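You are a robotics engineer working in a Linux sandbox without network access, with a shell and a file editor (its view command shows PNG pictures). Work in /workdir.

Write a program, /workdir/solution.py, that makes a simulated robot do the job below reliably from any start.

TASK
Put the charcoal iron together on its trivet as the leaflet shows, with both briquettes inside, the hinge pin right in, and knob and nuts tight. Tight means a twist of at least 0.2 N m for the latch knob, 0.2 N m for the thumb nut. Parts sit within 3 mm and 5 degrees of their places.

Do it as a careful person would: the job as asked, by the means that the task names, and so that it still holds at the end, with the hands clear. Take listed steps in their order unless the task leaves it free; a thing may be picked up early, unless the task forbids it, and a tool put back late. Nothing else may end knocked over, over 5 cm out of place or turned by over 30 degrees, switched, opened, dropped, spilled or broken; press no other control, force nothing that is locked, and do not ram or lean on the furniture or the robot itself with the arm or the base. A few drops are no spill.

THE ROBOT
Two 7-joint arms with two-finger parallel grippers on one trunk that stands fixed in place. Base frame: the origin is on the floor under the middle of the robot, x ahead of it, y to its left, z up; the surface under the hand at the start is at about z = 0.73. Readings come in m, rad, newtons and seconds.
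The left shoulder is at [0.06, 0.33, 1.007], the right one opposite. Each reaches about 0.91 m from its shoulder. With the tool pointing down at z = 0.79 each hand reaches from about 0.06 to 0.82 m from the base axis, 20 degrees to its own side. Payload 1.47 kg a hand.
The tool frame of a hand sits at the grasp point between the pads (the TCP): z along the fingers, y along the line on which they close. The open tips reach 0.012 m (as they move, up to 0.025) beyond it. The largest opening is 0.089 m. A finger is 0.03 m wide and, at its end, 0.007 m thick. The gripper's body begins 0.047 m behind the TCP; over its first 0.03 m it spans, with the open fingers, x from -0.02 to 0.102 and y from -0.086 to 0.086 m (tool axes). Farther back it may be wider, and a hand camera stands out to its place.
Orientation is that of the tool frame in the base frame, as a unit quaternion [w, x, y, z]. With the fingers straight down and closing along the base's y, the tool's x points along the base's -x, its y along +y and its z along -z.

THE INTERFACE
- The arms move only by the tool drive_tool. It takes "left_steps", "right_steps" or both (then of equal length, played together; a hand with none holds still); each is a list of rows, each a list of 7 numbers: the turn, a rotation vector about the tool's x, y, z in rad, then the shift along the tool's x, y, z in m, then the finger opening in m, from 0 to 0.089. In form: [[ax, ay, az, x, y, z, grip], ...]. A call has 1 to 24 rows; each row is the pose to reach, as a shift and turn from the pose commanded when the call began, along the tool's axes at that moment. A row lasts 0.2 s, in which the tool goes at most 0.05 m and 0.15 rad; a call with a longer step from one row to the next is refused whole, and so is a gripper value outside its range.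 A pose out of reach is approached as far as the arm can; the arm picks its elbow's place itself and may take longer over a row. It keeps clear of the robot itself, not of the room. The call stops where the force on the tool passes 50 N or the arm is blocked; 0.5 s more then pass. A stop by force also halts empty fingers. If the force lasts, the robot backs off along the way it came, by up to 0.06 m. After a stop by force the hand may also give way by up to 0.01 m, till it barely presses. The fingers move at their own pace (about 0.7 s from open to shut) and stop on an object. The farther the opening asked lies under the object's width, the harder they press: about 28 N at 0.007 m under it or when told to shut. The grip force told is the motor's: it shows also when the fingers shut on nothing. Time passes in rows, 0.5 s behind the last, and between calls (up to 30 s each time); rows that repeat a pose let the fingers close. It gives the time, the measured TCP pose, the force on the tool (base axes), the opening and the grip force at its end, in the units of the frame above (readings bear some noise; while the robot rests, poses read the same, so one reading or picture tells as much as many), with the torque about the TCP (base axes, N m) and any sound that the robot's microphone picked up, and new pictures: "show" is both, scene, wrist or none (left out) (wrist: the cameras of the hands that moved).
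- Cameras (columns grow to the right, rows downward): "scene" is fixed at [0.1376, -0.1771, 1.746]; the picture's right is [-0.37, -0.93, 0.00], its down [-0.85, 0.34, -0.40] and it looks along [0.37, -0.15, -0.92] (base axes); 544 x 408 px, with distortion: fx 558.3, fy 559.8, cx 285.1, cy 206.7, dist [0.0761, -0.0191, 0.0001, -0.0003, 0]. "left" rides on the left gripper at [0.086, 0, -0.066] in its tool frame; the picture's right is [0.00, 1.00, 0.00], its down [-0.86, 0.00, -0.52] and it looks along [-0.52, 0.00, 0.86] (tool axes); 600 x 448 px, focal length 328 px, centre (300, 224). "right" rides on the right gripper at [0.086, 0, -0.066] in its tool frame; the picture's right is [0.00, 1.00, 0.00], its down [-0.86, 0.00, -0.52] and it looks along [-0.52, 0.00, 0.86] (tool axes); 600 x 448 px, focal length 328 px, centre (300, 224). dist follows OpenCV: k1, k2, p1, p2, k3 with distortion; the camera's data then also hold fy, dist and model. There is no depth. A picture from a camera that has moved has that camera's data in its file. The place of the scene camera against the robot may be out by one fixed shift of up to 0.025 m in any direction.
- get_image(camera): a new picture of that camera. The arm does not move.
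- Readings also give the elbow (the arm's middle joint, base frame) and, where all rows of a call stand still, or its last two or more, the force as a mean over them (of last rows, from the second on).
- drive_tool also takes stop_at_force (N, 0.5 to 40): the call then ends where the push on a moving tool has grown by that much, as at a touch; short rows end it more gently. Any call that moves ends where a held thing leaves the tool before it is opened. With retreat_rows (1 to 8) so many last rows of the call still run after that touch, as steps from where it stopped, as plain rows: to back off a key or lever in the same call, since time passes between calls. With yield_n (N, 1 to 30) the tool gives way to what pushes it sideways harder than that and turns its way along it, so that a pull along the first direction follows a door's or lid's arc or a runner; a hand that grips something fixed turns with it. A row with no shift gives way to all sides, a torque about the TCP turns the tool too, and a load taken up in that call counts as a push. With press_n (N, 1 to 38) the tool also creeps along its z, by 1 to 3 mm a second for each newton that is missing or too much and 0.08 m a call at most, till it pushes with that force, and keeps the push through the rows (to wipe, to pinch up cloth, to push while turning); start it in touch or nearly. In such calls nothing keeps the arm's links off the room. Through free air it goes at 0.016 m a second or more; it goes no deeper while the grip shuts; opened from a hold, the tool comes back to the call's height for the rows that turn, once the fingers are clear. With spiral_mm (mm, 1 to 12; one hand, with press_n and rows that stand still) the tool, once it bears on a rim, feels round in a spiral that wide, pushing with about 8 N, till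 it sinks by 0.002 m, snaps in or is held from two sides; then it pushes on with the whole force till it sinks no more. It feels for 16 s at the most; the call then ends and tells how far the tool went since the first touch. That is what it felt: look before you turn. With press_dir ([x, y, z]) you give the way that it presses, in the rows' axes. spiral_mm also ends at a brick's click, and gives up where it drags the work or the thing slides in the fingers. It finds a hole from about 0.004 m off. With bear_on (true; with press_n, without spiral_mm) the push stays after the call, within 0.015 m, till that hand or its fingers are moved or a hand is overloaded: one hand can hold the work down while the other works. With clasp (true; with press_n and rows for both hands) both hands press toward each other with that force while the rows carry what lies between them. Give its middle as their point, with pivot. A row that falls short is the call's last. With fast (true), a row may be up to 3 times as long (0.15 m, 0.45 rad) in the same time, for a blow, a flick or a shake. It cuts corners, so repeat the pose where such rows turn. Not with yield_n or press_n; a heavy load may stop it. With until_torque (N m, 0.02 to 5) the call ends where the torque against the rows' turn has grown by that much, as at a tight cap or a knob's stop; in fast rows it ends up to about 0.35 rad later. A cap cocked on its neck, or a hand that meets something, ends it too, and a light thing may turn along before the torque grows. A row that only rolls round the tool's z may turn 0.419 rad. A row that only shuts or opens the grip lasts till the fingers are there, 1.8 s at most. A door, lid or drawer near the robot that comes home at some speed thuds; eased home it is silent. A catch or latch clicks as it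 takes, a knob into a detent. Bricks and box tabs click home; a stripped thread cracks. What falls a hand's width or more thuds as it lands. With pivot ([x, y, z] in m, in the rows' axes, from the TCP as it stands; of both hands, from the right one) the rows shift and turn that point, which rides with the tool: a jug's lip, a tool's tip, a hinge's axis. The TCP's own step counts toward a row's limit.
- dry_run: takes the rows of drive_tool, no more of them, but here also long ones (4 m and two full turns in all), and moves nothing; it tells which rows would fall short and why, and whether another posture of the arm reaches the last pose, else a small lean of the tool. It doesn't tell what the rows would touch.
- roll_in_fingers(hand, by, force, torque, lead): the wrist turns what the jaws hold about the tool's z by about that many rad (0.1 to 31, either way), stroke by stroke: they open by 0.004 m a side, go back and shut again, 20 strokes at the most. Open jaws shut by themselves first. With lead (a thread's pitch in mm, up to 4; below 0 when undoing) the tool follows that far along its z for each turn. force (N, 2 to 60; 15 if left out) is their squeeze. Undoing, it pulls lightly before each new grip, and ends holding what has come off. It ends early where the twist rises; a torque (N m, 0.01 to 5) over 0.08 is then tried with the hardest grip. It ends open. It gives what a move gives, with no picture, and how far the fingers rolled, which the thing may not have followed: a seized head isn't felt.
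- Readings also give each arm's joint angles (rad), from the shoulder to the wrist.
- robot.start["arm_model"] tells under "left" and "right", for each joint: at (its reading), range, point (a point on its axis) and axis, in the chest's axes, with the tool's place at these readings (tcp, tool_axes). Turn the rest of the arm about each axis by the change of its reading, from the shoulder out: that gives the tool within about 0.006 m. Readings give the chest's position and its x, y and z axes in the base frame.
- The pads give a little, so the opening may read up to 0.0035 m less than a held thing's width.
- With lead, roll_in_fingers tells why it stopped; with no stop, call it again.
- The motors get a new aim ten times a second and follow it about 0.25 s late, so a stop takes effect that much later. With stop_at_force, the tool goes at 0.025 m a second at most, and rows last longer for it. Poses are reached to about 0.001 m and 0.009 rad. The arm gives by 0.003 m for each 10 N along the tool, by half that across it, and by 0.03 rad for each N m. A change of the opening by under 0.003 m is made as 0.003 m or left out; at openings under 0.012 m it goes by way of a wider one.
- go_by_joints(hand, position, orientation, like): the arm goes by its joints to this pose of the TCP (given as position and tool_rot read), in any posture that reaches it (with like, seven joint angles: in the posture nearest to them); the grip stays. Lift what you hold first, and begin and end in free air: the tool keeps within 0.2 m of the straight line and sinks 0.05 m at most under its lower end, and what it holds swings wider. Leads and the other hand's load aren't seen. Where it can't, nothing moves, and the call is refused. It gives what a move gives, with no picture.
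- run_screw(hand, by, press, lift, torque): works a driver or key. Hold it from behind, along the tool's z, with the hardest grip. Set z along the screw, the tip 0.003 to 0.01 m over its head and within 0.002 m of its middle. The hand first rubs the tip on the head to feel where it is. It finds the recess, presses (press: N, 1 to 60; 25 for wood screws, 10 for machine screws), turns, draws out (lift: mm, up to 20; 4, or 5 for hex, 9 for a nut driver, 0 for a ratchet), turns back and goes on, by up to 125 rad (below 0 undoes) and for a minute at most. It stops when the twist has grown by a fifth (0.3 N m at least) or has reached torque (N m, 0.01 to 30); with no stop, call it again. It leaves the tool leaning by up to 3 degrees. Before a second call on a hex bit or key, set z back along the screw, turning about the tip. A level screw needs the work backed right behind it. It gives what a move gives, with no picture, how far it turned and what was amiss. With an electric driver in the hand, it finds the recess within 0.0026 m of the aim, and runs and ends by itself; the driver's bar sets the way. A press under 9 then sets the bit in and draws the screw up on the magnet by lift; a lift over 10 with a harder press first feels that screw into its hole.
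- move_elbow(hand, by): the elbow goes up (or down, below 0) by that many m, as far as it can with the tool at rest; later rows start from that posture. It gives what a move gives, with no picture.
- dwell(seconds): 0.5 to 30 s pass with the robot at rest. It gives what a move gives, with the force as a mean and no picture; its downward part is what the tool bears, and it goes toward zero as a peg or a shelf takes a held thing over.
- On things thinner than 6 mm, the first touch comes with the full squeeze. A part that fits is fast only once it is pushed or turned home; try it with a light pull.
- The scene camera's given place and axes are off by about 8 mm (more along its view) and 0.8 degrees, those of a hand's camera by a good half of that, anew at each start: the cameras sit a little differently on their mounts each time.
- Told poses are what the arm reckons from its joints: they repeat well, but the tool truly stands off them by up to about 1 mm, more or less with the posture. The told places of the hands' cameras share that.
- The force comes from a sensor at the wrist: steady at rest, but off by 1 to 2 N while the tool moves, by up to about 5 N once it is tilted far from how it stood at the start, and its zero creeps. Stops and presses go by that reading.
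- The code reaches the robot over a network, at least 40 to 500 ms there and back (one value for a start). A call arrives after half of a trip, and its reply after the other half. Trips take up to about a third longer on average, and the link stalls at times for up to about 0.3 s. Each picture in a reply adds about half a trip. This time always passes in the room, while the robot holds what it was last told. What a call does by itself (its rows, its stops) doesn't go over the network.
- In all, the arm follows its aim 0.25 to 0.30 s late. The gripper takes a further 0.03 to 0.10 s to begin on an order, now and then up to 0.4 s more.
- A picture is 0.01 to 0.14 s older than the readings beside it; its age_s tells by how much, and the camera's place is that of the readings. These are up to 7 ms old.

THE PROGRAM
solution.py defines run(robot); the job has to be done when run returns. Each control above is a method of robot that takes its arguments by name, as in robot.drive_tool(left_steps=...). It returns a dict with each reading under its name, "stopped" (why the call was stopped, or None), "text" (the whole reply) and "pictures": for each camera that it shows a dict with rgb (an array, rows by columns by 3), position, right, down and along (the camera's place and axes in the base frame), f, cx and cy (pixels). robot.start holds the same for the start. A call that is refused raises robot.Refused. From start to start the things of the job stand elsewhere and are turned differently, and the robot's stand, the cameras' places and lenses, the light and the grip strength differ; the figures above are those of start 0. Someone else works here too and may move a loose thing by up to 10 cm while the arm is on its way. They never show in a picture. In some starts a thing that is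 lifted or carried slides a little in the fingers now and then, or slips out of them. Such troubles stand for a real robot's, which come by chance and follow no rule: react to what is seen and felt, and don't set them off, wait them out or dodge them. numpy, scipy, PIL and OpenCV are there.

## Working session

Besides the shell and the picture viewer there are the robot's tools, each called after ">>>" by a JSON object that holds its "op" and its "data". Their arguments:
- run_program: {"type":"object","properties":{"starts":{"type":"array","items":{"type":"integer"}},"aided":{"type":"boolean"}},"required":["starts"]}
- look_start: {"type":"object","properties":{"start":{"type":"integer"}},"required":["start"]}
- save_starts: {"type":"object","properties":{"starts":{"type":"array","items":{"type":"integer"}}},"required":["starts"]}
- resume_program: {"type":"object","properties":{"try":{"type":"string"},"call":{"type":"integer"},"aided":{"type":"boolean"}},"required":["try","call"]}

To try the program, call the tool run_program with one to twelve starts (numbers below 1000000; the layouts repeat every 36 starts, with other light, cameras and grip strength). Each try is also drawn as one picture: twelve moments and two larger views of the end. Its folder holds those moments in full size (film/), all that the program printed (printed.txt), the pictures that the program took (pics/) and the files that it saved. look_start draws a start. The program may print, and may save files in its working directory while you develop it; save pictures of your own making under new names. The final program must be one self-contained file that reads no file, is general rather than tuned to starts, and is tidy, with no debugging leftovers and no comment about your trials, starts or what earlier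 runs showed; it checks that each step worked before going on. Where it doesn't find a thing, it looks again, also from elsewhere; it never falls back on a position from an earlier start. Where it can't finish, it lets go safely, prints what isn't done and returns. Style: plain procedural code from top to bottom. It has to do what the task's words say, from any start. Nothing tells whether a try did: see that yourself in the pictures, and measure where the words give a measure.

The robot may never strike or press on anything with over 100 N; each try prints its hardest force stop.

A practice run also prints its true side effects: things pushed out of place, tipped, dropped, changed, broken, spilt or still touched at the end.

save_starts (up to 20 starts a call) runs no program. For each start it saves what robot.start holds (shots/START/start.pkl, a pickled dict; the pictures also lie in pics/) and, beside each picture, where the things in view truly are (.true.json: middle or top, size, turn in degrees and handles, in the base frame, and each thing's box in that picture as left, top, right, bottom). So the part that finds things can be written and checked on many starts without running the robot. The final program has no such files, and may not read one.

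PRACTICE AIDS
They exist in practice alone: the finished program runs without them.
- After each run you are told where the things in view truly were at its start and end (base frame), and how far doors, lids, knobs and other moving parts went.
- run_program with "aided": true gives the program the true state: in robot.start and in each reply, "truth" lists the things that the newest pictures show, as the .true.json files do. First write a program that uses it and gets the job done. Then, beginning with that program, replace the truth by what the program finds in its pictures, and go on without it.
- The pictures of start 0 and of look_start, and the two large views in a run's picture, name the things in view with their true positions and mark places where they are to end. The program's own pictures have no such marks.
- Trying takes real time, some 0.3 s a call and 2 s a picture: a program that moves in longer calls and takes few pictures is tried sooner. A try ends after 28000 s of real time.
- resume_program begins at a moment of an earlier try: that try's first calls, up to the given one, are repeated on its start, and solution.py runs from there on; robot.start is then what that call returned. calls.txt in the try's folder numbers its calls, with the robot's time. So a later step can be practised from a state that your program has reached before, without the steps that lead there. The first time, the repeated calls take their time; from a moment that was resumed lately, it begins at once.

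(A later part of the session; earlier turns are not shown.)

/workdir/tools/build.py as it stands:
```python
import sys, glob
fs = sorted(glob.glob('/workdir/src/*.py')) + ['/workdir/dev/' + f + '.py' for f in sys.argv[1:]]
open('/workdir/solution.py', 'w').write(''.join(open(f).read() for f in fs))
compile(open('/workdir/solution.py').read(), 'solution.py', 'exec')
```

```bash
cd /workdir && cat src/8_grips.py
```

```text
# ------------------------------------------------------------------ taking parts up and setting them down

# at: the spot between the pads; flank: another one, for a part that has fallen over; depths: how far the tips may go past it;
# wide: the opening on the way to it; turns and leans: of the tool against the part, with which it can go straight into its place;
# spare: turns that only do for setting it down; rolls: sideways tilts that the closing pads undo; skews: those that stay;
# sway: the tilt from which it rights itself when let go; weight: in N, where that matters.
GRIPS = {
    'grate': dict(at=(-6.6, 0, 36), flank=(-6.6, 33, 8), depths=(10, 8, 6, 3), width=5, wide=24,
                  turns=(0, 180), leans=(-26, 10), rolls=(7, 14), weight=4),
    'briquette': dict(at=(0, 0, 28), depths=(7, 5, 3), width=34, wide=50,
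                      turns=range(30, 360, 60), leans=(-5, 5), spare=range(0, 360, 60), sway=14),
    'lid': dict(at=(75.9, 0, 21), flank=(75.9, 33, 5), depths=(7, 5, 3), width=11, wide=30,
                turns=(0, 180), leans=(-17, 9), rolls=(6, 12), weight=8),
    'pin': dict(at=(-21, 0, 0), depths=(5.5, 3.5, 1.5), width=17, wide=34,
                turns=(180,), leans=(-5, 5), spare=(0,), rolls=(15,), sway=7),
    'knob': dict(at=(0, 0, 10), depths=(7, 5, 3), width=24, wide=40,
                 turns=range(30, 360, 60), leans=(-3.5, 3.5), spare=range(0, 360, 60), sway=14),
    'pillar': dict(at=(0, 0, 46), depths=(10, 8, 6, 3), width=17, wide=34, turns=range(0, 360, 15), leans=(-26, 26)),
    'handle': dict(at=(0, 0, 13), flank=(0, 0, 13), depths=(6, 4, 2, 0.5, -1.5), width=28, wide=36,
                   turns=(0, 180), leans=(-17, 17), rolls=(9,), skews=(17, 24, 29)),
    'nut': dict(at=(0, 0, 9), depths=(6, 4, 2, 0), width=26, wide=40, turns=range(0, 360, 15), leans=(-3.5, 3.5), sway=14),
}
LEANS = [0] + [side * lean for lean in (8, 16, 25, 35, 45, 60, 75, 90, 125, 135, 145) for side in (-1, 1)]


def ready_to_place(name, hold):
    """Whether a part that lies so in the fingers can go into its place without a new grip."""
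    grip = GRIPS[name]
    lean = -np.degrees(np.arctan2(hold[0, 2], -hold[2, 2]))
    square = any(abs(wrap(yaw_of(inverse(hold)) - turn)) < 8 for turn in grip['turns'])
    return square and grip['leans'][0] <= lean <= grip['leans'][1] and abs(hold[1, 2]) < 0.1 and abs(apply(hold, grip['at'])[0]) < 4.5


def landing(name, hold):
    """How a part that is so held can be left on the table, upright or else on its side.

    Returns a cost, the pose in which to let it go and the pose in which it will come to rest.
    """
    grip, options, closing = GRIPS[name], [(np.inf, None, None)], hold[1, :3]
    if abs(closing[2]) > 0.8:
        tilts, most_drop = [(0 * closing, np.array([off, 0, 0])) for off in (-44, -37, -30, 30, 37, 44)], 9
    else:
        sides, sway = (0, 90, -90) if ON_ITS_SIDE in KINDS[name][2] else (0,), grip.get('sway', 0)
        tilts, most_drop = [(side * closing, off * closing) for side in sides for off in range(-sway, sway + 1, 7)], 4
    for side, off in tilts:
        pose = resting(name, side + off, STATE['table'])
        tool = pose @ inverse(hold)
        drop = max(STATE['table'] + 2 - apply(tool, hand_hull(grip['width'], grip['wide'])['points'])[:, 2].min(), 0)
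        if tilt_of(tool) > 118 and drop < most_drop:
            foot = min(apply(pose, SHAPES[name]['points']), key=lambda point: point[2])
            middle = middle_of(name, moved(*foot) @ turned(*-off) @ moved(*-foot) @ pose)
            cost = length(side) / 9 + 0.1 * length(off) + 0.5 * drop + 0.02 * (180 - tilt_of(tool))
            options.append((cost, moved(z=drop) @ pose, moved(*middle[:2]) @ resting(name, side, STATE['table'])))
    return min(options, key=lambda option: option[0])


def spun_like(name, pose, model):
    """Of the poses in which the part looks the same, the one nearest to the model pose."""
    period = KINDS[name][1]
    return pose @ turned(z=period * round(heading((inverse(pose) @ model)[:3, 0]) / period))


def failures(tool, tried):
    return sum(length(turn_of(tool @ inverse(other))) < 25 for other in tried)


def grip_options(thing, tried):
    """The grips that point more down than sideways and lead somewhere, as (cost, tool pose, hold)."""
    name, grip, options = thing['name'], GRIPS[thing['name']], []
    flips = [np.eye(4)] + [moved(z=2 * middle_of(name, np.eye(4))[2]) @ turned(x=180)] * (name in ('pillar', 'briquette', 'handle'))
    rolls = [(0, 0)] + [(side * roll, 0) for roll in grip.get('rolls', ()) for side in (1, -1)]
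    rolls += [(0, side * skew) for skew in grip.get('skews', ()) for side in (1, -1)]
    offsets = [(0.4 * (grip['depths'][0] - depth) + 0.1 * abs(aside), aside, moved(aside, 0, depth - finger_reach(grip['width'])))
               for depth in grip['depths'] for aside in (0, -6, 6, -11, 11)]
    sites = [moved(*grip['at'])] + [moved(*np.multiply(grip['flank'], (1, side, 1))) @ turned(x=-90 * side) for side in (1, -1) if 'flank' in grip]
    for site, lean, turn, (roll, skew) in itertools.product(sites, LEANS, (*grip['turns'], *grip.get('spare', ())), rolls):
        held = site @ pointing_down((0, 0, 0), turn, lean) @ turned(x=skew)
        for frame in [thing['pose'] @ flip @ held @ turned(x=roll) for flip in flips]:
            if frame[2, 2] < -0.45:
                ready, detour = ready_to_place(name, inverse(held)), 5 + landing(name, inverse(held @ moved(z=-finger_reach(0))))[0]
                awkward = 0.06 * abs(lean) + 0.2 * abs(roll + skew) + 4 * failures(frame, tried)
                options += [(cost + awkward + (0 if ready and not aside else detour), frame @ offset, inverse(held @ offset))
                            for cost, aside, offset in offsets]
    return options


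def access(tool, hull, ignored):
    """A cost for bringing the hand down along its axis to this pose."""
    cost = (strain(tool, hull) + strain(tool @ moved(z=-90), hull)) / 2
    for back in (0, 40, 90):
        cost += crowding(tool @ moved(z=-back), hull, ignored) if cost < np.inf else 0
    return cost


def plan_grip(thing, tried=(), ignored=()):
    """The best grip: the tool's pose, its opening on the way and the part's pose in it once it is held."""
    def further(plan):
        cost = access(plan['tool'], hand_hull(grip['width'], plan['wide']), [thing, *ignored])
        return cost if cost == np.inf or ready_to_place(thing['name'], plan['hold']) else cost + landing(thing['name'], plan['hold'])[0]

    grip = GRIPS[thing['name']]
    return cheapest([(cost + extra, dict(tool=tool, wide=wide, hold=hold)) for cost, tool, hold in grip_options(thing, tried)
                     for extra, wide in ((0, grip['wide']), (4, grip['width'] + 7))], further)


def in_the_way(thing):
    """The loose parts that would have to be moved aside for a grip on this one."""
    movable = [other for name in GRIPS for other in loose(name) if other is not thing]
    plan = plan_grip(thing, ignored=movable)
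    if not plan:
        return []
    hull = hand_hull(GRIPS[thing['name']]['width'], plan['wide'])
    return [other for other in movable if access(plan['tool'], hull, [third for third in known() if third is not other]) == np.inf]


def shove_options(thing, way):
    """The shifts this way that would bring a part into the open, with their costs."""
    middle, options = points_of(thing).mean(axis=0), []
    others = np.vstack([points_of(other) for other in known() if other is not thing])
    cost = 6 * abs(np.cross(way, UP) @ thing['pose'][:3, 2])
    for distance in range(10, 131, 10):
        end = middle + distance * way
        cost += 0.4 + crowding(moved(*distance * way + 2 * UP) @ thing['pose'], SHAPES[thing['name']], [thing]) / 10
        room = min(length((others - end)[:, :2]).min() - radius_of(thing['name']), end[1] - STATE['side'] - 50)
        safe = end[1] > min(middle[1] - 1, STATE['side'] + 70) and astray(end) < max(astray(middle) + 30, 0)
        if safe and cost < np.inf and distance % 30 == 10 and distance > 10:
            options.append((cost + 0.3 * max(45 - room, 0) + 0.1 * max(astray(end) + 50, 0), distance * way))
    return options


def plan_shove(thing, tried):
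    """The best way to push a part that can't be gripped into the open with shut fingers: the tool's pose and its shift."""
    def further(plan):
        cost = access(plan['tool'], hull, [thing])
        for share in (0.4, 0.7, 1.0):
            tool = moved(*share * plan['shove']) @ plan['tool']
            cost += strain(tool, hull) / 3 + crowding(tool, hull, [thing]) if cost < np.inf else 0
        return cost

    hull, points, options = hand_hull(0, 0), points_of(thing), []
    floor = max(points[:, 2].min(), STATE['table'])
    for angle in range(0, 360, 20) if floor < STATE['table'] + 12 else ():
        way, across = turned(z=angle)[:3, :2].T
        shoves = shove_options(thing, way)
        for turn, lean, roll, aside in itertools.product((90, 180, 270), (0, -20, 20, -40, 40), (0, -18, 18, -33, 33), (0, -9, 9)):
            tool = pointing_down(points.mean(axis=0) + aside * across, angle + turn, lean) @ turned(x=roll) @ moved(z=-finger_reach(0))
            hand = apply(tool, hull['points'])
            low = hand[:, 2] < hand[:, 2].min() + np.ptp(points[:, 2])
            if hull['points'][low, 2].min() > -40:
                tool = moved(*((points @ way).min() - (hand[low] @ way).max() - 4) * way + (floor - hand[:, 2].min()) * UP) @ tool
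                awkward = 0.04 * (abs(lean) + abs(roll)) + 0.1 * abs(aside) + 4 * failures(tool, tried)
                options += [(cost + awkward + 0.4 * rise, dict(tool=moved(z=rise) @ tool, wide=0, shove=shove))
                            for cost, shove in shoves for rise in (3, 11)]
    return cheapest(options, further)


def sight(thing, views):
    """Fit a loose part afresh; it counts as lost if the newest picture should show it there and doesn't."""
    name, views = thing['name'], block_views(views)
    pose, _ = refined(name, thing['pose'], views, 2.5)
    in_sight = len(sighted(SHAPES[name], views[-1], in_camera(views[-1], thing['pose']))[0]) > 25
    if in_sight and (support(name, pose, views[-1:]) < 0.3 * thing['score'] or not colour_suits(name, pose, views[-1:])):
        count_as_lost(thing, "it isn't where it was")
    thing['pose'] = spun_like(name, pose, thing['pose'])


def approach(thing):
    """Bring the fingers down at a part, looking at it on the way; returns the plan that they follow."""
    tried, views = thing.get('tried', []), []
    for _ in range(3):
        plan = plan_grip(thing, tried) or plan_shove(thing, tried)
        if not plan:
            count_as_lost(thing, 'there is no way to get at it')
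        in_part, thing['tried'] = inverse(thing['pose']) @ plan['tool'], tried + [plan['tool']]
        lookouts = [aloft(plan['tool'] @ moved(y=side * np.sign(plan['tool'][1, 1] + 1e-6), z=-115)) for side in (50, -50)]
        travel(min(lookouts, key=lambda pose: round(strain(pose, hand_hull(0, plan['wide'])) / 2, 0)), plan['wide'])
        views.append(take_view())
        sight(thing, views)
        travel(thing['pose'] @ in_part @ moved(z=-90))
        views.append(take_view())
        sight(thing, views)
        change = inverse(plan['tool']) @ thing['pose'] @ in_part
        if length(change[:3, 3]) < 4 and length(turn_of(change)) < 5:
            break
    short = feel(within_bounds(thing['pose'] @ in_part @ moved(z=-40)), 4)
    if not short:
        views.append(take_view())
        sight(thing, views)
        move(within_bounds(thing['pose'] @ in_part @ moved(z=-32)))
        short = feel(thing['pose'] @ in_part, 3, 3)
    if short > 3:
        back_off(45)
        raise Setback('the hand met something')
    if short:
        back_off(1)
    return dict(plan, tool=thing['pose'] @ in_part)


def push_clear(thing, plan):
    gone = 1 - feel(moved(*plan['shove']) @ STATE['aim'], 4, 3) / length(plan['shove'])
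    shift(-4 * unit(plan['shove']))
    back_off(45)
    thing.update(lost=True, pose=moved(*gone * plan['shove']) @ thing['pose'])


def pick_up(thing, plan):
    grip = GRIPS[thing['name']]
    if 0.35 < abs(plan['hold'][1, 2]) < 0.6:
        feel(STATE['aim'] @ moved(z=3), 2, 0.6)
    error = (inverse(tool_pose()) @ plan['tool'])[:3, 3]
    if not -4 < set_grip(0) - grip['width'] < 6.5:
        let_go(plan['wide'], 45)
        raise Setback("the fingers didn't close on it")
    hold = moved(error[0], 0, error[2]) @ plan['hold']
    STATE.update(held=thing, hold=hold, gripped=hold)
    thing['tried'] = []
    if feel(within_bounds(moved(z=20) @ STATE['aim']), 6 + grip.get('weight', 0)):
        let_go(plan['wide'], 45)
        raise Setback("it doesn't lift")


def back_off(distance):
    move(within_bounds(STATE['aim'] @ moved(z=-distance)), step=15)


def let_go(width, distance):
    if STATE['held']:
        STATE['held']['pose'] = tool_pose() @ STATE['hold']
    STATE['held'] = None
    set_grip(width)
    back_off(distance)


def measure_hold(views):
    """See how the held part lies in the fingers, and return by how much that has changed.

    The part is taken to have slid only if the pictures clearly say so.
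    """
    name, views = STATE['held']['name'], [dict(view, tool=np.eye(4), blockers=()) for view in views]
    firm = fit(name, STATE['gripped'], views, (0.6, 0.15, 0.15, 0.05, 0.25, 0.15))
    slid = max((fit(name, STATE['hold'], views, (2 * k, 0.2, 2 * k, 0.1, 4 * k, 0.3)) for k in (1, 2.5)),
               key=lambda hold: support(name, hold, views))
    if support(name, slid, views) > 1.12 * support(name, firm, views) + 0.03:
        STATE['gripped'] = firm = slid
    change, STATE['hold'] = apply(firm, SHAPES[name]['points']) - apply(STATE['hold'], SHAPES[name]['points']), firm
    return length(change).max()


def set_down():
    """Leave the held part on a free spot of the table, upright if it can be."""
    part, name = STATE['held'], STATE['held']['name']
    hull, area = hand_hull(GRIPS[name]['width'], GRIPS[name]['wide']), STATE['area'][:, 0]
    others, options = np.vstack([points_of(thing)[:, :2] for thing in STATE['things'] if thing is not part] + STATE['bumps']), []
    _, release, rest = landing(name, STATE['hold'])
    if release is None:
        raise Setback("it can't be set down")
    for x, y in itertools.product(*(np.arange(low, high, 25) for low, high in zip(area.min(axis=0), area.max(axis=0)))):
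        room = length(others - (x, y)).min() - radius_of(name) * (0.6 if name in ('lid', 'grate') else 1)
        inside, spot = -astray((x, y)), [(x, y, STATE['table'] + 4)]
        if room > 12 and inside > 10 and all(distance_to(SHAPES[thing['name']], apply(inverse(thing['pose']), spot)) > 0 for thing in known()):
            cost = 0.05 * max(60 - room, 0) + 0.05 * max(50 - inside, 0) + 0.002 * length(STATE['aim'][:2, 3] - (x, y))
            cost += 0.02 * max(abs(length(STATE['shoulder'][:2] - (x, y)) - 470) - 110, 0)
            options += [(cost, moved(x, y) @ turned(z=turn)) for turn in range(0, 360, 30)]

    def further(place):
        tool = place @ release @ inverse(STATE['hold'])
        righting = pointing_down(middle_of(name, place @ rest) + 10 * UP, heading((place @ rest)[:3, 2]), -45) @ moved(z=-22)
        regrip = righting if tilt_of(rest) > 45 else tool
        cost = (strain(tool, hull) + strain(regrip, hull) + strain(regrip @ moved(z=-90), hull)) / 3 + max(50 - wall_gap(tool, hull), 0) / 10
        for pose in (tool, tool @ moved(z=-45), moved(z=40) @ tool, regrip):
            cost += crowding(pose, hull) if cost < np.inf else 0
        return cost + crowding(place @ release, SHAPES[name]) if cost < np.inf else cost

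    place = cheapest(options, further)
    if place is None:
        raise Setback('there is no room to set it down')
    tool = place @ release @ inverse(STATE['hold'])
    travel(moved(z=12) @ tool)
    feel(moved(z=-6) @ tool, 2, 1)
    shift(0.5 * UP)
    let_go(GRIPS[name]['wide'], 45)
    part['pose'] = place @ rest


def next_to_move(name):
    """A part of this kind that can be gripped, else one that is in its way, else any of this kind."""
    if lacking(name):
        search()
    wanted = sorted(loose(name), key=lambda thing: len(thing.get('tried', ())))
    if not wanted:
        raise Setback("it isn't to be seen")
    return next(filter(plan_grip, itertools.chain(wanted, (other for thing in wanted for other in in_the_way(thing)))), wanted[0])


def fetch(name):
    """Get a part of this kind into the fingers, lying so that it can go into its place."""
    for _ in range(8):
        if not STATE['held']:
            thing = next_to_move(name)
            plan = approach(thing)
            if 'shove' in plan:
                push_clear(thing, plan)
                continue
            pick_up(thing, plan)
        measure_hold([take_view()])
        if STATE['held']['name'] == name and ready_to_place(name, STATE['hold']):
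            return
        set_down()
    raise Setback("it won't lie straight in the fingers")
```

```bash
cd /workdir && cat src/9_job.py
```

```text
# ------------------------------------------------------------------ putting parts in their places

SNUG, TIGHT, FIRM, PITCH = 0.2, 0.23, 0.3, 1.0


def seat_of(step):
    return thing_named(step['base'])['pose'] @ step['seat']


def yaw_for(step):
    return heading(thing_named(step['base'])['pose'][:3, 0]) + step['yaw']


def tool_at(step, rise=0.0):
    """The tool pose at which the held part stands that far over its place."""
    wanted = pointing_down((0, 0, 0), yaw_for(step)) @ STATE['hold']
    return moved(z=rise) @ spun_like(step['name'], seat_of(step), wanted) @ inverse(STATE['hold'])


def sight_iron(name, views):
    """Fit the body or the lid afresh, with whatever else stands in the pictures' way."""
    thing = thing_named(name)
    others = [(SHAPES[other['name']], other['pose']) for other in known() if other.get('placed') and other is not thing]
    views = [dict(view, blockers=view['blockers'] + others) for view in views]
    near, far = (fit(name, thing['pose'], views, (doubt, doubt, 0.4, 0.01, 0.01, 0.5 * doubt)) for doubt in (1.5, 6))
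    pose = far if support(name, far, views) > 1.2 * support(name, near, views) + 0.05 else near
    score = support(name, pose, views)
    if score > 0.15 * STATE['clarity']:
        change = pose @ inverse(thing['pose'])
        for other in known():
            if other.get('placed') or other['name'] in ('body', 'trivet'):
                other['pose'] = change @ other['pose']
    return score


def hover(step, start):
    """Bring the held part to where its way in starts, measuring the iron and the hold on the way.

    A heavy part goes straight there at first, rather than hang half over the rim.
    """
    sides = () if 'weight' in GRIPS[step['name']] and not STATE['setbacks'] else (55, -55)
    for _ in range(3):
        views = []
        for pose in sorted((aloft(aloft(start()) @ moved(y=side)) for side in sides), key=lambda pose: length((pose - STATE['aim'])[:2, 3])):
            travel(pose)
            views.append(take_view())
        if views:
            measure_hold(views)
            sight_iron(step['base'], views)
        travel(moved(z=10) @ start())
        views.append(take_view())
        sight_iron(step['base'], views)
        change = measure_hold(views[-1:])
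        if not ready_to_place(step['name'], STATE['hold']):
            raise Setback('it has slid in the fingers')
        if change < 2:
            return


def work_in(start, goal, limit, row, pitch, tries, slack=0.8):
    """Feel the held part along a line, trying a spiral of offsets wherever it catches; returns how far short it stays."""
    way, whole = unit(goal[:3, 3] - start[:3, 3]), length(goal[:3, 3] - start[:3, 3])
    across = unit(np.cross(way, (0.3, 0.5, 0.8)))
    centre, best, count = np.zeros(3), 0.0, 0
    while count < tries:
        offset = centre + pitch * np.sqrt(count) * (np.cos(2.4 * count) * across + np.sin(2.4 * count) * np.cross(way, across))
        move(moved(*offset + max(best - 2.5, 0) * way) @ start)
        stopped = move(moved(*offset) @ goal, step=row, stop_at_force=limit)
        gone = (tool_pose()[:3, 3] - start[:3, 3]) @ way
        if not stopped or gone > whole - slack:
            return 0.0
        if gone > best + 2:
            centre, count = offset, 0
        best, count = max(best, gone), count + 1
        shift((max(best - 2.5, 0) - gone) * way, rest=0)
    return whole - best


def find_hole(step, depth):
    """Get the held part over the end of its stud or rod and that far down it."""
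    hover(step, lambda: tool_at(step, step['entry']))
    if work_in(tool_at(step, step['entry'] + 3), tool_at(step, step['entry'] - depth), 1.2, 0.4, 0.5, 22):
        raise Setback("its hole wasn't found")


def lower(step, limit, row, tries):
    """Let the held part down from where it is; returns how far over its place it stays."""
    goal = moved(z=tool_at(step, -5)[2, 3] - STATE['aim'][2, 3]) @ STATE['aim']
    work_in(STATE['aim'], goal, limit, row, 0.3, tries, slack=6.8)
    feel(moved(z=goal[2, 3] - STATE['aim'][2, 3]) @ STATE['aim'], min(limit, 3), 0.8)
    return tool_pose()[2, 3] - tool_at(step)[2, 3]


def lay_inside(step):
    hover(step, lambda: tool_at(step, step['entry']))
    move(tool_at(step, step['entry']))
    if abs(lower(step, 3, 2, 9)) > 4:
        raise Setback("it doesn't come down on its place")
    let_go(step['release'], 10)


def close_lid(step):
    find_hole(step, 5)
    if abs(lower(step, 2.5, 0.8, 9)) > 2.5:
        raise Setback("it doesn't come down on its place")
    let_go(step['release'], 10)


def slip_on(step):
    """Slide a part down its rod; if it binds on the way, let it go and press it down with the finger tips."""
    find_hole(step, 5)
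    part, high = STATE['held'], lower(step, 7, 2.5, 4)
    let_go(step['release'], 10)
    if high > 2:
        top = apply(seat_of(step), (0, 0, SHAPES[step['name']]['points'][:, 2].max()))
        touch = pointing_down(top + finger_reach(13) * UP, yaw_of(STATE['aim']))
        shift((touch[2, 3] + high + 8 - STATE['aim'][2, 3]) * UP, step=15)
        STATE['width'] = 13
        move(moved(z=high + 8) @ touch, rest=2)
        for _ in range(3):
            high = feel(moved(z=-4) @ touch, 8, 2) - 4
            shift(15 * UP)
            if high < 2:
                break
        part['pose'] = moved(z=high) @ seat_of(step)
    if abs(high) > 3.5:
        raise Setback("it doesn't come down on its place")


def push_pin(step):
    """Start the pin through the lugs, then push it home by its head with the edge of one finger."""
    def drawn_back(distance):
        return moved(*-distance * along) @ tool_at(step)

    along, width = seat_of(step)[:3, 0], GRIPS['pin']['width'] + 6
    hover(step, lambda: drawn_back(54))
    front = 16 - STATE['hold'][0, 3]
    if work_in(drawn_back(52), drawn_back(27 + front), 2.5, 0.8, 0.6, 14) > 8:
        move(drawn_back(56), step=3)
        raise Setback("it doesn't go into the lugs")
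    pin, seat = STATE['held'], seat_of(step)
    pin['pose'], STATE['held'] = tool_pose() @ STATE['hold'], None
    set_grip(width)
    home = seat @ pointing_down((-18 - 15.7, width / 2 + 4.6, finger_reach(width) - 5), 180)
    behind = moved(*((pin['pose'] - seat)[:3, 3] @ along - 5) * along) @ home
    shift((behind - STATE['aim'])[:3, 3] @ along * along, step=8)
    move(behind)
    for limit in (2.5, 4.0, 8.0, 8.0, 12.0):
        feel(moved(*6 * along) @ home, limit, 0.7)
        out = (home - tool_pose())[:3, 3] @ along
        if out < 1 and limit > 3 or out < 2 and limit > 4:
            break
    shift(-8 * along)
    pin['pose'] = moved(*-out * along) @ seat
    if not -4.5 < out < 2.5:
        raise Impasse("the pin doesn't go home")


def tight(twists):
    """Whether the twists read show that it is firm, or else tight and turned on till the fingers slip."""
    return max(twists, default=0) > (TIGHT if len(twists) > 20 else FIRM)


def turn_home(step, rest_twist, twists):
    """Turn the gripped knob or nut to the end of a stroke; once it is snug, go by small steps and note the twist at each."""
    def left():
        return wrap(yaw_of(STATE['aim']) - yaw_for(step)) + step['stroke']

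    poses = rolls(STATE['aim'], left())
    if drive(poses + poses[-1:], anchored=True, until_torque=SNUG):
        while left() > -10 and not tight(twists):
            drive([STATE['aim'] @ turned(z=3)] * 3, anchored=True)
            twists.append(twist() - rest_twist)


def screw_on(step):
    """Start a knob or nut on its thread, then run it down and tighten it in strokes."""
    find_hole(step, 4.2)
    rest_twist, twists = twist(), []
    feel(moved(z=-6) @ STATE['aim'], 3, 0.4)
    axis, rise = (tool_pose() @ STATE['hold'])[:2, 3], tool_pose()[2, 3] - tool_at(step)[2, 3]
    STATE['held']['pose'], STATE['held'] = seat_of(step), None
    shift(-0.8 * UP, anchored=True)
    for turns in np.arange(0, 10, step['stroke'] / 360):
        before = tool_pose()
        turn_home(step, rest_twist, twists)
        if tight(twists):
            let_go(step['release'], 10)
            STATE['short'] = rise - turns * PITCH
            if rise - turns * PITCH > 3:
                raise Impasse(f"the {step['name']} binds before it is down")
            return
        swing = turned(z=yaw_of(tool_pose()) - yaw_of(before))[:2, :2]
        axis += 0.3 * (np.linalg.solve(np.eye(2) - swing, tool_pose()[:2, 3] - swing @ before[:2, 3]) - axis)
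        grip = pointing_down((*axis, seat_of(step)[2, 3] + 3 + finger_reach(opening())), yaw_of(STATE['aim']) + step['stroke'])
        poses = [STATE['aim']] + rolls(STATE['aim'], -step['stroke']) + [grip]
        drive(poses, [step['release']] * len(poses))
        rest_twist = twist()
        drive([STATE['aim'], moved(z=-0.6) @ STATE['aim']], [0, 0], anchored=True)
        if opening() < 0.8 * GRIPS[step['name']]['width']:
            break
    let_go(step['release'], 10)
    raise Setback("it doesn't come tight")


STEPS = [
    dict(name='grate', way=lay_inside, base='body', seat=moved(80.4, 0, 12), yaw=180, entry=64, release=16),
    *[dict(name='briquette', way=lay_inside, base='body', seat=moved(x, 0, 23), yaw=210, entry=52, release=39) for x in (32, 114)],
    dict(name='lid', way=close_lid, base='body', seat=moved(0, 0, 66), yaw=0, entry=16, release=28),
    dict(name='pin', way=push_pin, base='body', seat=moved(HINGE_X, -22.5, HINGE_Z) @ turned(z=90), yaw=270),
    dict(name='knob', way=screw_on, base='body', seat=moved(STUD_X, 0, 77), yaw=210, entry=11.5, release=36, stroke=60),
    *[dict(name='pillar', way=slip_on, base='lid', seat=moved(x, 0, LID_TOP), yaw=270, entry=94.5, release=30) for x in ROD_XS],
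    dict(name='handle', way=slip_on, base='lid', seat=moved(75, 0, 67), yaw=180, entry=38.5, release=40),
    *[dict(name='nut', way=screw_on, base='lid', seat=moved(x, 0, 93), yaw=330, entry=12.5, release=38, stroke=120) for x in ROD_XS],
]


def carry_out(step):
    for setbacks in range(12):
        STATE['setbacks'] = setbacks
        try:
            fetch(step['name'])
            part = STATE['held']
            step['way'](step)
            part.update(placed=True, pose=spun_like(step['name'], seat_of(step), part['pose']))
            return True
        except Setback as setback:
            print(f"{step['name']}: {setback}")
    return False


def withdraw():
    """Put down what the hand still holds and lift the hand clear."""
    for _ in range(4):
        try:
            if STATE['held']:
                set_down()
            travel(aloft(moved(z=max(STATE['table'] + 280 - STATE['aim'][2, 3], 0)) @ STATE['aim']))
            return
        except Setback as setback:
            print(f'withdrawing the hand: {setback}')


def run(robot):
    begin(robot)
    left = list(STEPS)
    try:
        survey()
        while left and carry_out(left[0]):
            left.pop(0)
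    except (Setback, Impasse) as trouble:
        print(trouble)
    withdraw()
    print('not done: ' + ', '.join(step['name'] for step in left) if left else 'done')
```

```bash
cd /workdir && python3 tools/build.py log drop && cp -r src tmp/src_038
```

```text
(no output)
```

>>> {"op": "run_program", "data": {"starts": [37,42,43,4,46,36], "aided": true}}

```text
start 37: the program ran to its end; ended at 1374 s after 953 calls; force stops 0; side effects: none; picture: runs/038_start37/film.png
truly, at the start (base frame, m): fire grate middle [0.632, -0.018, 0.754], turned -88.0 degrees; charcoal briquette middle [0.366, 0.024, 0.748], turned -61.0 degrees; charcoal briquette middle [0.377, -0.105, 0.748], turned -122.0 degrees; iron lid middle [0.665, -0.227, 0.783], turned -95.0 degrees; hinge pin middle [0.538, -0.52, 0.746], turned -90.0 degrees; handle pillar middle [0.361, -0.348, 0.758], turned 164.0 degrees; handle pillar middle [0.362, -0.203, 0.758], turned -101.0 degrees; wooden handle middle [0.546, -0.582, 0.743], turned -2.0 degrees; latch knob middle [0.504, -0.434, 0.753], turned -62.0 degrees; thumb nut middle [0.63, -0.398, 0.737], turned 112.0 degrees; thumb nut middle [0.726, -0.408, 0.737], turned 62.0 degrees; pressure screw middle [0.555, 0.115, 0.767], turned -90.0 degrees; wing nut middle [0.485, 0.145, 0.749], turned -90.0 degrees; spacer tube middle [0.63, 0.1, 0.764], turned -90.0 degrees; charcoal iron body middle [0.51, -0.243, 0.791], turned -90.0 degrees; spacer tube middle [0.63, 0.15, 0.764], turned -90.0 degrees
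truly, at the end (base frame, m): fire grate middle [0.51, -0.235, 0.783], turned -90.0 degrees; charcoal briquette middle [0.51, -0.268, 0.788], turned -90.0 degrees; charcoal briquette middle [0.511, -0.186, 0.788], turned 150.0 degrees; iron lid middle [0.515, -0.005, 0.784], turned -150.0 degrees; handle pillar middle [0.361, -0.348, 0.758], turned 164.0 degrees; handle pillar middle [0.362, -0.203, 0.758], turned -101.0 degrees; latch knob middle [0.504, -0.434, 0.753], turned -62.0 degrees; thumb nut middle [0.63, -0.398, 0.737], turned 112.0 degrees; thumb nut middle [0.726, -0.408, 0.737], turned 62.0 degrees; pressure screw middle [0.555, 0.115, 0.767], turned -90.0 degrees; spacer tube middle [0.63, 0.1, 0.764], turned -90.0 degrees; wing nut middle [0.485, 0.145, 0.749], turned -90.0 degrees; spacer tube middle [0.63, 0.15, 0.764], turned -90.0 degrees; thick washer middle [0.565, 0.185, 0.749], turned -90.0 degrees; charcoal iron body middle [0.51, -0.242, 0.791], turned -90.0 degrees; coil spring middle [0.63, 0.2, 0.753], turned -90.0 degrees
lid: it slipped out of the fingers
lid: it has slid in the fingers
lid: its hole wasn't found
lid: its hole wasn't found
lid: its hole wasn't found
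lid: it doesn't come down on its place
lid: it has slid in the fingers
lid: its hole wasn't found
lid: its hole wasn't found
lid: it doesn't come down on its place
lid: its hole wasn't found
lid: its hole wasn't found
not done: lid, pin, knob, pillar, pillar, handle, nut, nut

start 42: the program ran to its end; ended at 1002 s after 534 calls; force stops 0; side effects: none; picture: runs/038_start42/film.png
truly, at the start (base frame, m): fire grate middle [0.452, -0.066, 0.754], turned -90.0 degrees; charcoal briquette middle [0.32, -0.042, 0.748], turned 178.0 degrees; charcoal briquette middle [0.313, -0.178, 0.748], turned 134.0 degrees; iron lid middle [0.591, -0.329, 0.783], turned -84.0 degrees; hinge pin middle [0.487, -0.57, 0.746], turned -90.0 degrees; handle pillar middle [0.341, -0.279, 0.758], turned 48.0 degrees; handle pillar middle [0.365, -0.372, 0.758], turned 72.0 degrees; wooden handle middle [0.298, -0.386, 0.743], turned -104.0 degrees; latch knob middle [0.405, -0.536, 0.753], turned 37.0 degrees; thumb nut middle [0.422, -0.434, 0.742], turned -69.0 degrees; thumb nut middle [0.458, -0.506, 0.745], turned 165.0 degrees; pressure screw middle [0.505, 0.065, 0.767], turned -90.0 degrees; charcoal iron body middle [0.46, -0.293, 0.791], turned -90.0 degrees; wing nut middle [0.435, 0.095, 0.749], turned -90.0 degrees; spacer tube middle [0.58, 0.05, 0.764], turned -90.0 degrees; crank middle [0.322, 0.13, 0.741], turned 0.0 degrees
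truly, at the end (base frame, m): fire grate middle [0.461, -0.286, 0.783], turned -90.0 degrees; charcoal briquette middle [0.461, -0.237, 0.788], turned 90.0 degrees; charcoal briquette middle [0.46, -0.319, 0.788], turned 149.0 degrees; iron lid middle [0.461, -0.293, 0.866], turned -90.0 degrees; hinge pin middle [0.453, -0.194, 0.822], turned -90.0 degrees; handle pillar middle [0.341, -0.279, 0.758], turned 48.0 degrees; handle pillar middle [0.365, -0.372, 0.758], turned 72.0 degrees; wooden handle middle [0.298, -0.386, 0.743], turned -104.0 degrees; latch knob middle [0.63, -0.082, 0.743], turned 113.0 degrees; thumb nut middle [0.422, -0.434, 0.742], turned -69.0 degrees; thumb nut middle [0.458, -0.506, 0.745], turned 165.0 degrees; charcoal iron body middle [0.46, -0.293, 0.791], turned -90.0 degrees; pressure screw middle [0.505, 0.065, 0.767], turned -90.0 degrees; wing nut middle [0.435, 0.095, 0.749], turned -90.0 degrees; spacer tube middle [0.58, 0.05, 0.764], turned -90.0 degrees; crank middle [0.322, 0.13, 0.741], turned 0.0 degrees
briquette: it slipped out of the fingers
lid: it slipped out of the fingers
knob: it slipped out of the fingers
knob: it found no way there; nothing moved
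knob: it found no way there; nothing moved
knob: it found no way there; nothing moved
knob: it found no way there; nothing moved
knob: it found no way there; nothing moved
knob: it found no way there; nothing moved
knob: it slipped out of the fingers
knob: it found no way there; nothing moved
knob: it found no way there; nothing moved
knob: it found no way there; nothing moved
knob: it found no way there; nothing moved
withdrawing the hand: it found no way there; nothing moved
withdrawing the hand: it found no way there; nothing moved
withdrawing the hand: it slipped out of the fingers
not done: knob, pillar, pillar, handle, nut, nut

start 43: the program ran to its end; ended at 3952 s after 1895 calls; force stops 0; side effects: none; picture: runs/038_start43/film.png
truly, at the start (base frame, m): fire grate middle [0.597, -0.116, 0.754], turned -88.0 degrees; charcoal briquette middle [0.46, -0.122, 0.748], turned 157.0 degrees; charcoal briquette middle [0.441, -0.316, 0.748], turned 78.0 degrees; iron lid middle [0.703, -0.376, 0.783], turned 76.0 degrees; hinge pin middle [0.587, -0.62, 0.746], turned -90.0 degrees; handle pillar middle [0.452, -0.643, 0.758], turned 12.0 degrees; handle pillar middle [0.746, -0.568, 0.758], turned 127.0 degrees; wooden handle middle [0.421, -0.534, 0.743], turned 128.0 degrees; latch knob middle [0.523, -0.611, 0.753], turned -95.0 degrees; thumb nut middle [0.566, -0.515, 0.745], turned -81.0 degrees; thumb nut middle [0.533, -0.568, 0.745], turned -90.0 degrees; pressure screw middle [0.605, 0.015, 0.767], turned -90.0 degrees; wing nut middle [0.535, 0.045, 0.749], turned -90.0 degrees; crank middle [0.422, 0.08, 0.741], turned 0.0 degrees; charcoal iron body middle [0.56, -0.343, 0.791], turned -90.0 degrees; spacer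 tube middle [0.68, 0.0, 0.764], turned -90.0 degrees
truly, at the end (base frame, m): fire grate middle [0.56, -0.335, 0.783], turned -90.0 degrees; charcoal briquette middle [0.561, -0.286, 0.788], turned 90.0 degrees; charcoal briquette middle [0.56, -0.368, 0.788], turned 30.0 degrees; iron lid middle [0.561, -0.342, 0.866], turned -90.0 degrees; hinge pin middle [0.552, -0.244, 0.822], turned -90.0 degrees; handle pillar middle [0.561, -0.38, 0.852], turned -6.0 degrees; handle pillar middle [0.562, -0.28, 0.852], turned 75.0 degrees; wooden handle middle [0.561, -0.329, 0.893], turned 89.0 degrees; latch knob middle [0.56, -0.426, 0.839], turned 51.0 degrees; thumb nut middle [0.819, -0.497, 0.743], turned 54.0 degrees; thumb nut middle [0.562, -0.28, 0.913], turned 105.0 degrees; charcoal iron body middle [0.56, -0.342, 0.791], turned -90.0 degrees; pressure screw middle [0.605, 0.015, 0.767], turned -90.0 degrees; lower roller middle [0.504, 0.375, 0.759], turned 180.0 degrees; spacer tube middle [0.68, 0.0, 0.764], turned -90.0 degrees; leaflet middle [0.918, -0.276, 0.863], turned -89.0 degrees
grate: it slipped out of the fingers
briquette: it slipped out of the fingers
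briquette: it slipped out of the fingers
knob: it slipped out of the fingers
knob: it slipped out of the fingers
knob: the hand met something
pillar: it slipped out of the fingers
nut: it slipped out of the fingers
nut: there is no way to get at it
nut: it slipped out of the fingers
nut: it doesn't come tight
nut: it doesn't come tight
nut: it doesn't come tight
nut: it doesn't come tight
nut: it doesn't come tight
nut: it has slid in the fingers
nut: it doesn't come tight
nut: it doesn't come tight
nut: it doesn't come tight
not done: nut, nut

start 4: the program ran to its end; ended at 3424 s after 1835 calls; force stops 0; side effects: none; picture: runs/038_start4/film.png
truly, at the start (base frame, m): fire grate middle [0.559, -0.012, 0.754], turned 179.0 degrees; charcoal briquette middle [0.385, 0.076, 0.748], turned 61.0 degrees; charcoal briquette middle [0.411, -0.14, 0.748], turned -23.0 degrees; iron lid middle [0.66, -0.421, 0.783], turned -97.0 degrees; hinge pin middle [0.537, -0.52, 0.746], turned -90.0 degrees; handle pillar middle [0.372, -0.44, 0.758], turned 11.0 degrees; handle pillar middle [0.676, -0.141, 0.758], turned -170.0 degrees; wooden handle middle [0.386, -0.269, 0.743], turned 112.0 degrees; latch knob middle [0.451, -0.552, 0.747], turned 62.0 degrees; thumb nut middle [0.452, -0.376, 0.737], turned -90.0 degrees; thumb nut middle [0.518, -0.442, 0.745], turned -101.0 degrees; pressure screw middle [0.555, 0.115, 0.767], turned -90.0 degrees; wing nut middle [0.485, 0.145, 0.749], turned -90.0 degrees; charcoal iron body middle [0.51, -0.243, 0.791], turned -90.0 degrees; crank middle [0.372, 0.18, 0.741], turned 0.0 degrees; spacer tube middle [0.63, 0.1, 0.764], turned -90.0 degrees
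truly, at the end (base frame, m): fire grate middle [0.51, -0.235, 0.783], turned -90.0 degrees; charcoal briquette middle [0.51, -0.268, 0.788], turned 30.0 degrees; charcoal briquette middle [0.51, -0.187, 0.788], turned -30.0 degrees; iron lid middle [0.51, -0.243, 0.866], turned -90.0 degrees; hinge pin middle [0.502, -0.144, 0.822], turned -90.0 degrees; handle pillar middle [0.509, -0.28, 0.852], turned 22.0 degrees; handle pillar middle [0.511, -0.18, 0.852], turned 84.0 degrees; wooden handle middle [0.51, -0.229, 0.893], turned 90.0 degrees; latch knob middle [0.509, -0.326, 0.839], turned -131.0 degrees; thumb nut middle [0.51, -0.28, 0.913], turned 75.0 degrees; thumb nut middle [0.51, -0.18, 0.913], turned -136.0 degrees; charcoal iron body middle [0.509, -0.243, 0.791], turned -90.0 degrees; upper roller middle [0.374, 0.49, 0.759], turned 180.0 degrees; lower roller middle [0.454, 0.475, 0.759], turned 180.0 degrees; wing nut middle [0.485, 0.23, 0.749], turned -90.0 degrees; crank middle [0.372, 0.18, 0.741], turned 0.0 degrees
knob: it slipped out of the fingers
handle: it slipped out of the fingers
handle: it slipped out of the fingers
handle: it slipped out of the fingers
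nut: it slipped out of the fingers
nut: it doesn't come tight
nut: it doesn't come tight
nut: it isn't where it was
nut: it isn't where it was
nut: it isn't where it was
nut: it isn't where it was
nut: it isn't where it was
nut: it isn't where it was
nut: the hand met something
nut: it isn't where it was
nut: the hand met something
nut: the hand met something
nut: the hand met something
nut: the hand met something
nut: the hand met something
nut: it doesn't come tight
nut: it doesn't come tight
nut: it doesn't come tight
nut: it has slid in the fingers
nut: it doesn't come tight
not done: nut

start 46: the program ran to its end; ended at 2541 s after 1454 calls; force stops 0; side effects: none; picture: runs/038_start46/film.png
truly, at the start (base frame, m): fire grate middle [0.462, -0.141, 0.754], turned -153.0 degrees; charcoal briquette middle [0.286, -0.081, 0.748], turned -85.0 degrees; charcoal briquette middle [0.29, -0.166, 0.748], turned 95.0 degrees; iron lid middle [0.528, -0.348, 0.783], turned -93.0 degrees; hinge pin middle [0.437, -0.62, 0.746], turned -90.0 degrees; handle pillar middle [0.251, -0.515, 0.758], turned 104.0 degrees; handle pillar middle [0.275, -0.474, 0.758], turned 121.0 degrees; wooden handle middle [0.277, -0.315, 0.743], turned -52.0 degrees; latch knob middle [0.424, -0.559, 0.753], turned -103.0 degrees; thumb nut middle [0.327, -0.468, 0.737], turned -156.0 degrees; thumb nut middle [0.374, -0.562, 0.745], turned 35.0 degrees; pressure screw middle [0.455, 0.015, 0.767], turned -90.0 degrees; spacer tube middle [0.53, 0.0, 0.764], turned -90.0 degrees; charcoal iron body middle [0.41, -0.343, 0.791], turned -90.0 degrees; spacer tube middle [0.53, 0.05, 0.764], turned -90.0 degrees; thick washer middle [0.465, 0.085, 0.749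], turned -90.0 degrees
truly, at the end (base frame, m): fire grate middle [0.411, -0.336, 0.783], turned -90.0 degrees; iron lid middle [0.41, -0.344, 0.866], turned -91.0 degrees; hinge pin middle [0.402, -0.244, 0.822], turned -91.0 degrees; handle pillar middle [0.411, -0.281, 0.852], turned 69.0 degrees; handle pillar middle [0.41, -0.381, 0.852], turned 158.0 degrees; wooden handle middle [0.41, -0.33, 0.893], turned -91.0 degrees; latch knob middle [0.409, -0.426, 0.839], turned 48.0 degrees; thumb nut middle [0.411, -0.281, 0.913], turned 79.0 degrees; leaflet middle [0.793, -0.133, 0.863], turned -87.0 degrees; spacer tube middle [0.53, 0.0, 0.764], turned -90.0 degrees; lower roller middle [0.354, 0.375, 0.759], turned 180.0 degrees; upper roller middle [0.274, 0.39, 0.759], turned 180.0 degrees; spacer tube middle [0.53, 0.05, 0.764], turned -90.0 degrees; pressure screw middle [0.456, 0.015, 0.767], turned -95.0 degrees; charcoal iron body middle [0.41, -0.343, 0.791], turned -90.0 degrees; coil spring middle [0.53, 0.1, 0.753], turned -90.0 degrees
lid: it slipped out of the fingers
pin: it slipped out of the fingers
knob: it slipped out of the fingers
knob: its hole wasn't found
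knob: it has slid in the fingers
knob: the fingers didn't close on it
knob: its hole wasn't found
knob: it has slid in the fingers
knob: its hole wasn't found
knob: its hole wasn't found
knob: its hole wasn't found
knob: it has slid in the fingers
knob: it isn't where it was
pillar: it slipped out of the fingers
nut: it slipped out of the fingers
nut: it isn't where it was
nut: it isn't where it was
nut: it isn't where it was
nut: it isn't where it was
nut: it isn't where it was
nut: it isn't where it was
nut: the hand met something
nut: it isn't where it was
nut: it isn't where it was
nut: it isn't where it was
nut: the hand met something
nut: it isn't where it was
not done: nut

start 36: the program ran to its end; ended at 1204 s after 692 calls; force stops 0; side effects: none; picture: runs/038_start36/film.png
truly, at the start (base frame, m): fire grate middle [0.538, -0.07, 0.754], turned 160.0 degrees; charcoal briquette middle [0.38, -0.081, 0.748], turned -132.0 degrees; charcoal briquette middle [0.334, -0.291, 0.748], turned 91.0 degrees; iron lid middle [0.591, -0.316, 0.783], turned 87.0 degrees; hinge pin middle [0.487, -0.57, 0.746], turned -90.0 degrees; handle pillar middle [0.383, -0.324, 0.758], turned 15.0 degrees; handle pillar middle [0.345, -0.422, 0.758], turned 32.0 degrees; wooden handle middle [0.314, -0.525, 0.743], turned 111.0 degrees; latch knob middle [0.579, -0.607, 0.745], turned -10.0 degrees; thumb nut middle [0.607, -0.468, 0.737], turned 101.0 degrees; thumb nut middle [0.625, -0.519, 0.737], turned 146.0 degrees; pressure screw middle [0.505, 0.065, 0.767], turned -90.0 degrees; spacer tube middle [0.58, 0.05, 0.764], turned -90.0 degrees; wing nut middle [0.435, 0.095, 0.749], turned -90.0 degrees; spacer tube middle [0.58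, 0.1, 0.764], turned -90.0 degrees; thick washer middle [0.515, 0.135, 0.749], turned -90.0 degrees
truly, at the end (base frame, m): fire grate middle [0.46, -0.285, 0.783], turned -90.0 degrees; charcoal briquette middle [0.459, -0.319, 0.788], turned 150.0 degrees; iron lid middle [0.459, -0.293, 0.866], turned -91.0 degrees; hinge pin middle [0.453, -0.194, 0.822], turned -91.0 degrees; handle pillar middle [0.459, -0.33, 0.852], turned -6.0 degrees; handle pillar middle [0.46, -0.231, 0.852], turned 44.0 degrees; wooden handle middle [0.46, -0.279, 0.893], turned 89.0 degrees; latch knob middle [0.459, -0.376, 0.839], turned 166.0 degrees; thumb nut middle [0.46, -0.23, 0.913], turned -126.0 degrees; thumb nut middle [0.459, -0.33, 0.913], turned -47.0 degrees; charcoal iron body middle [0.46, -0.293, 0.791], turned -91.0 degrees; upper roller middle [0.324, 0.44, 0.759], turned 180.0 degrees; lower roller middle [0.404, 0.425, 0.759], turned 180.0 degrees; wing nut middle [0.435, 0.18, 0.749], turned -90.0 degrees; thick washer middle [0.515, 0.195, 0.749], turned -90.0 degrees; crank middle [0.322, 0.13, 0.741], turned 0.0 degrees
knob: it slipped out of the fingers
knob: it isn't where it was
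done
```

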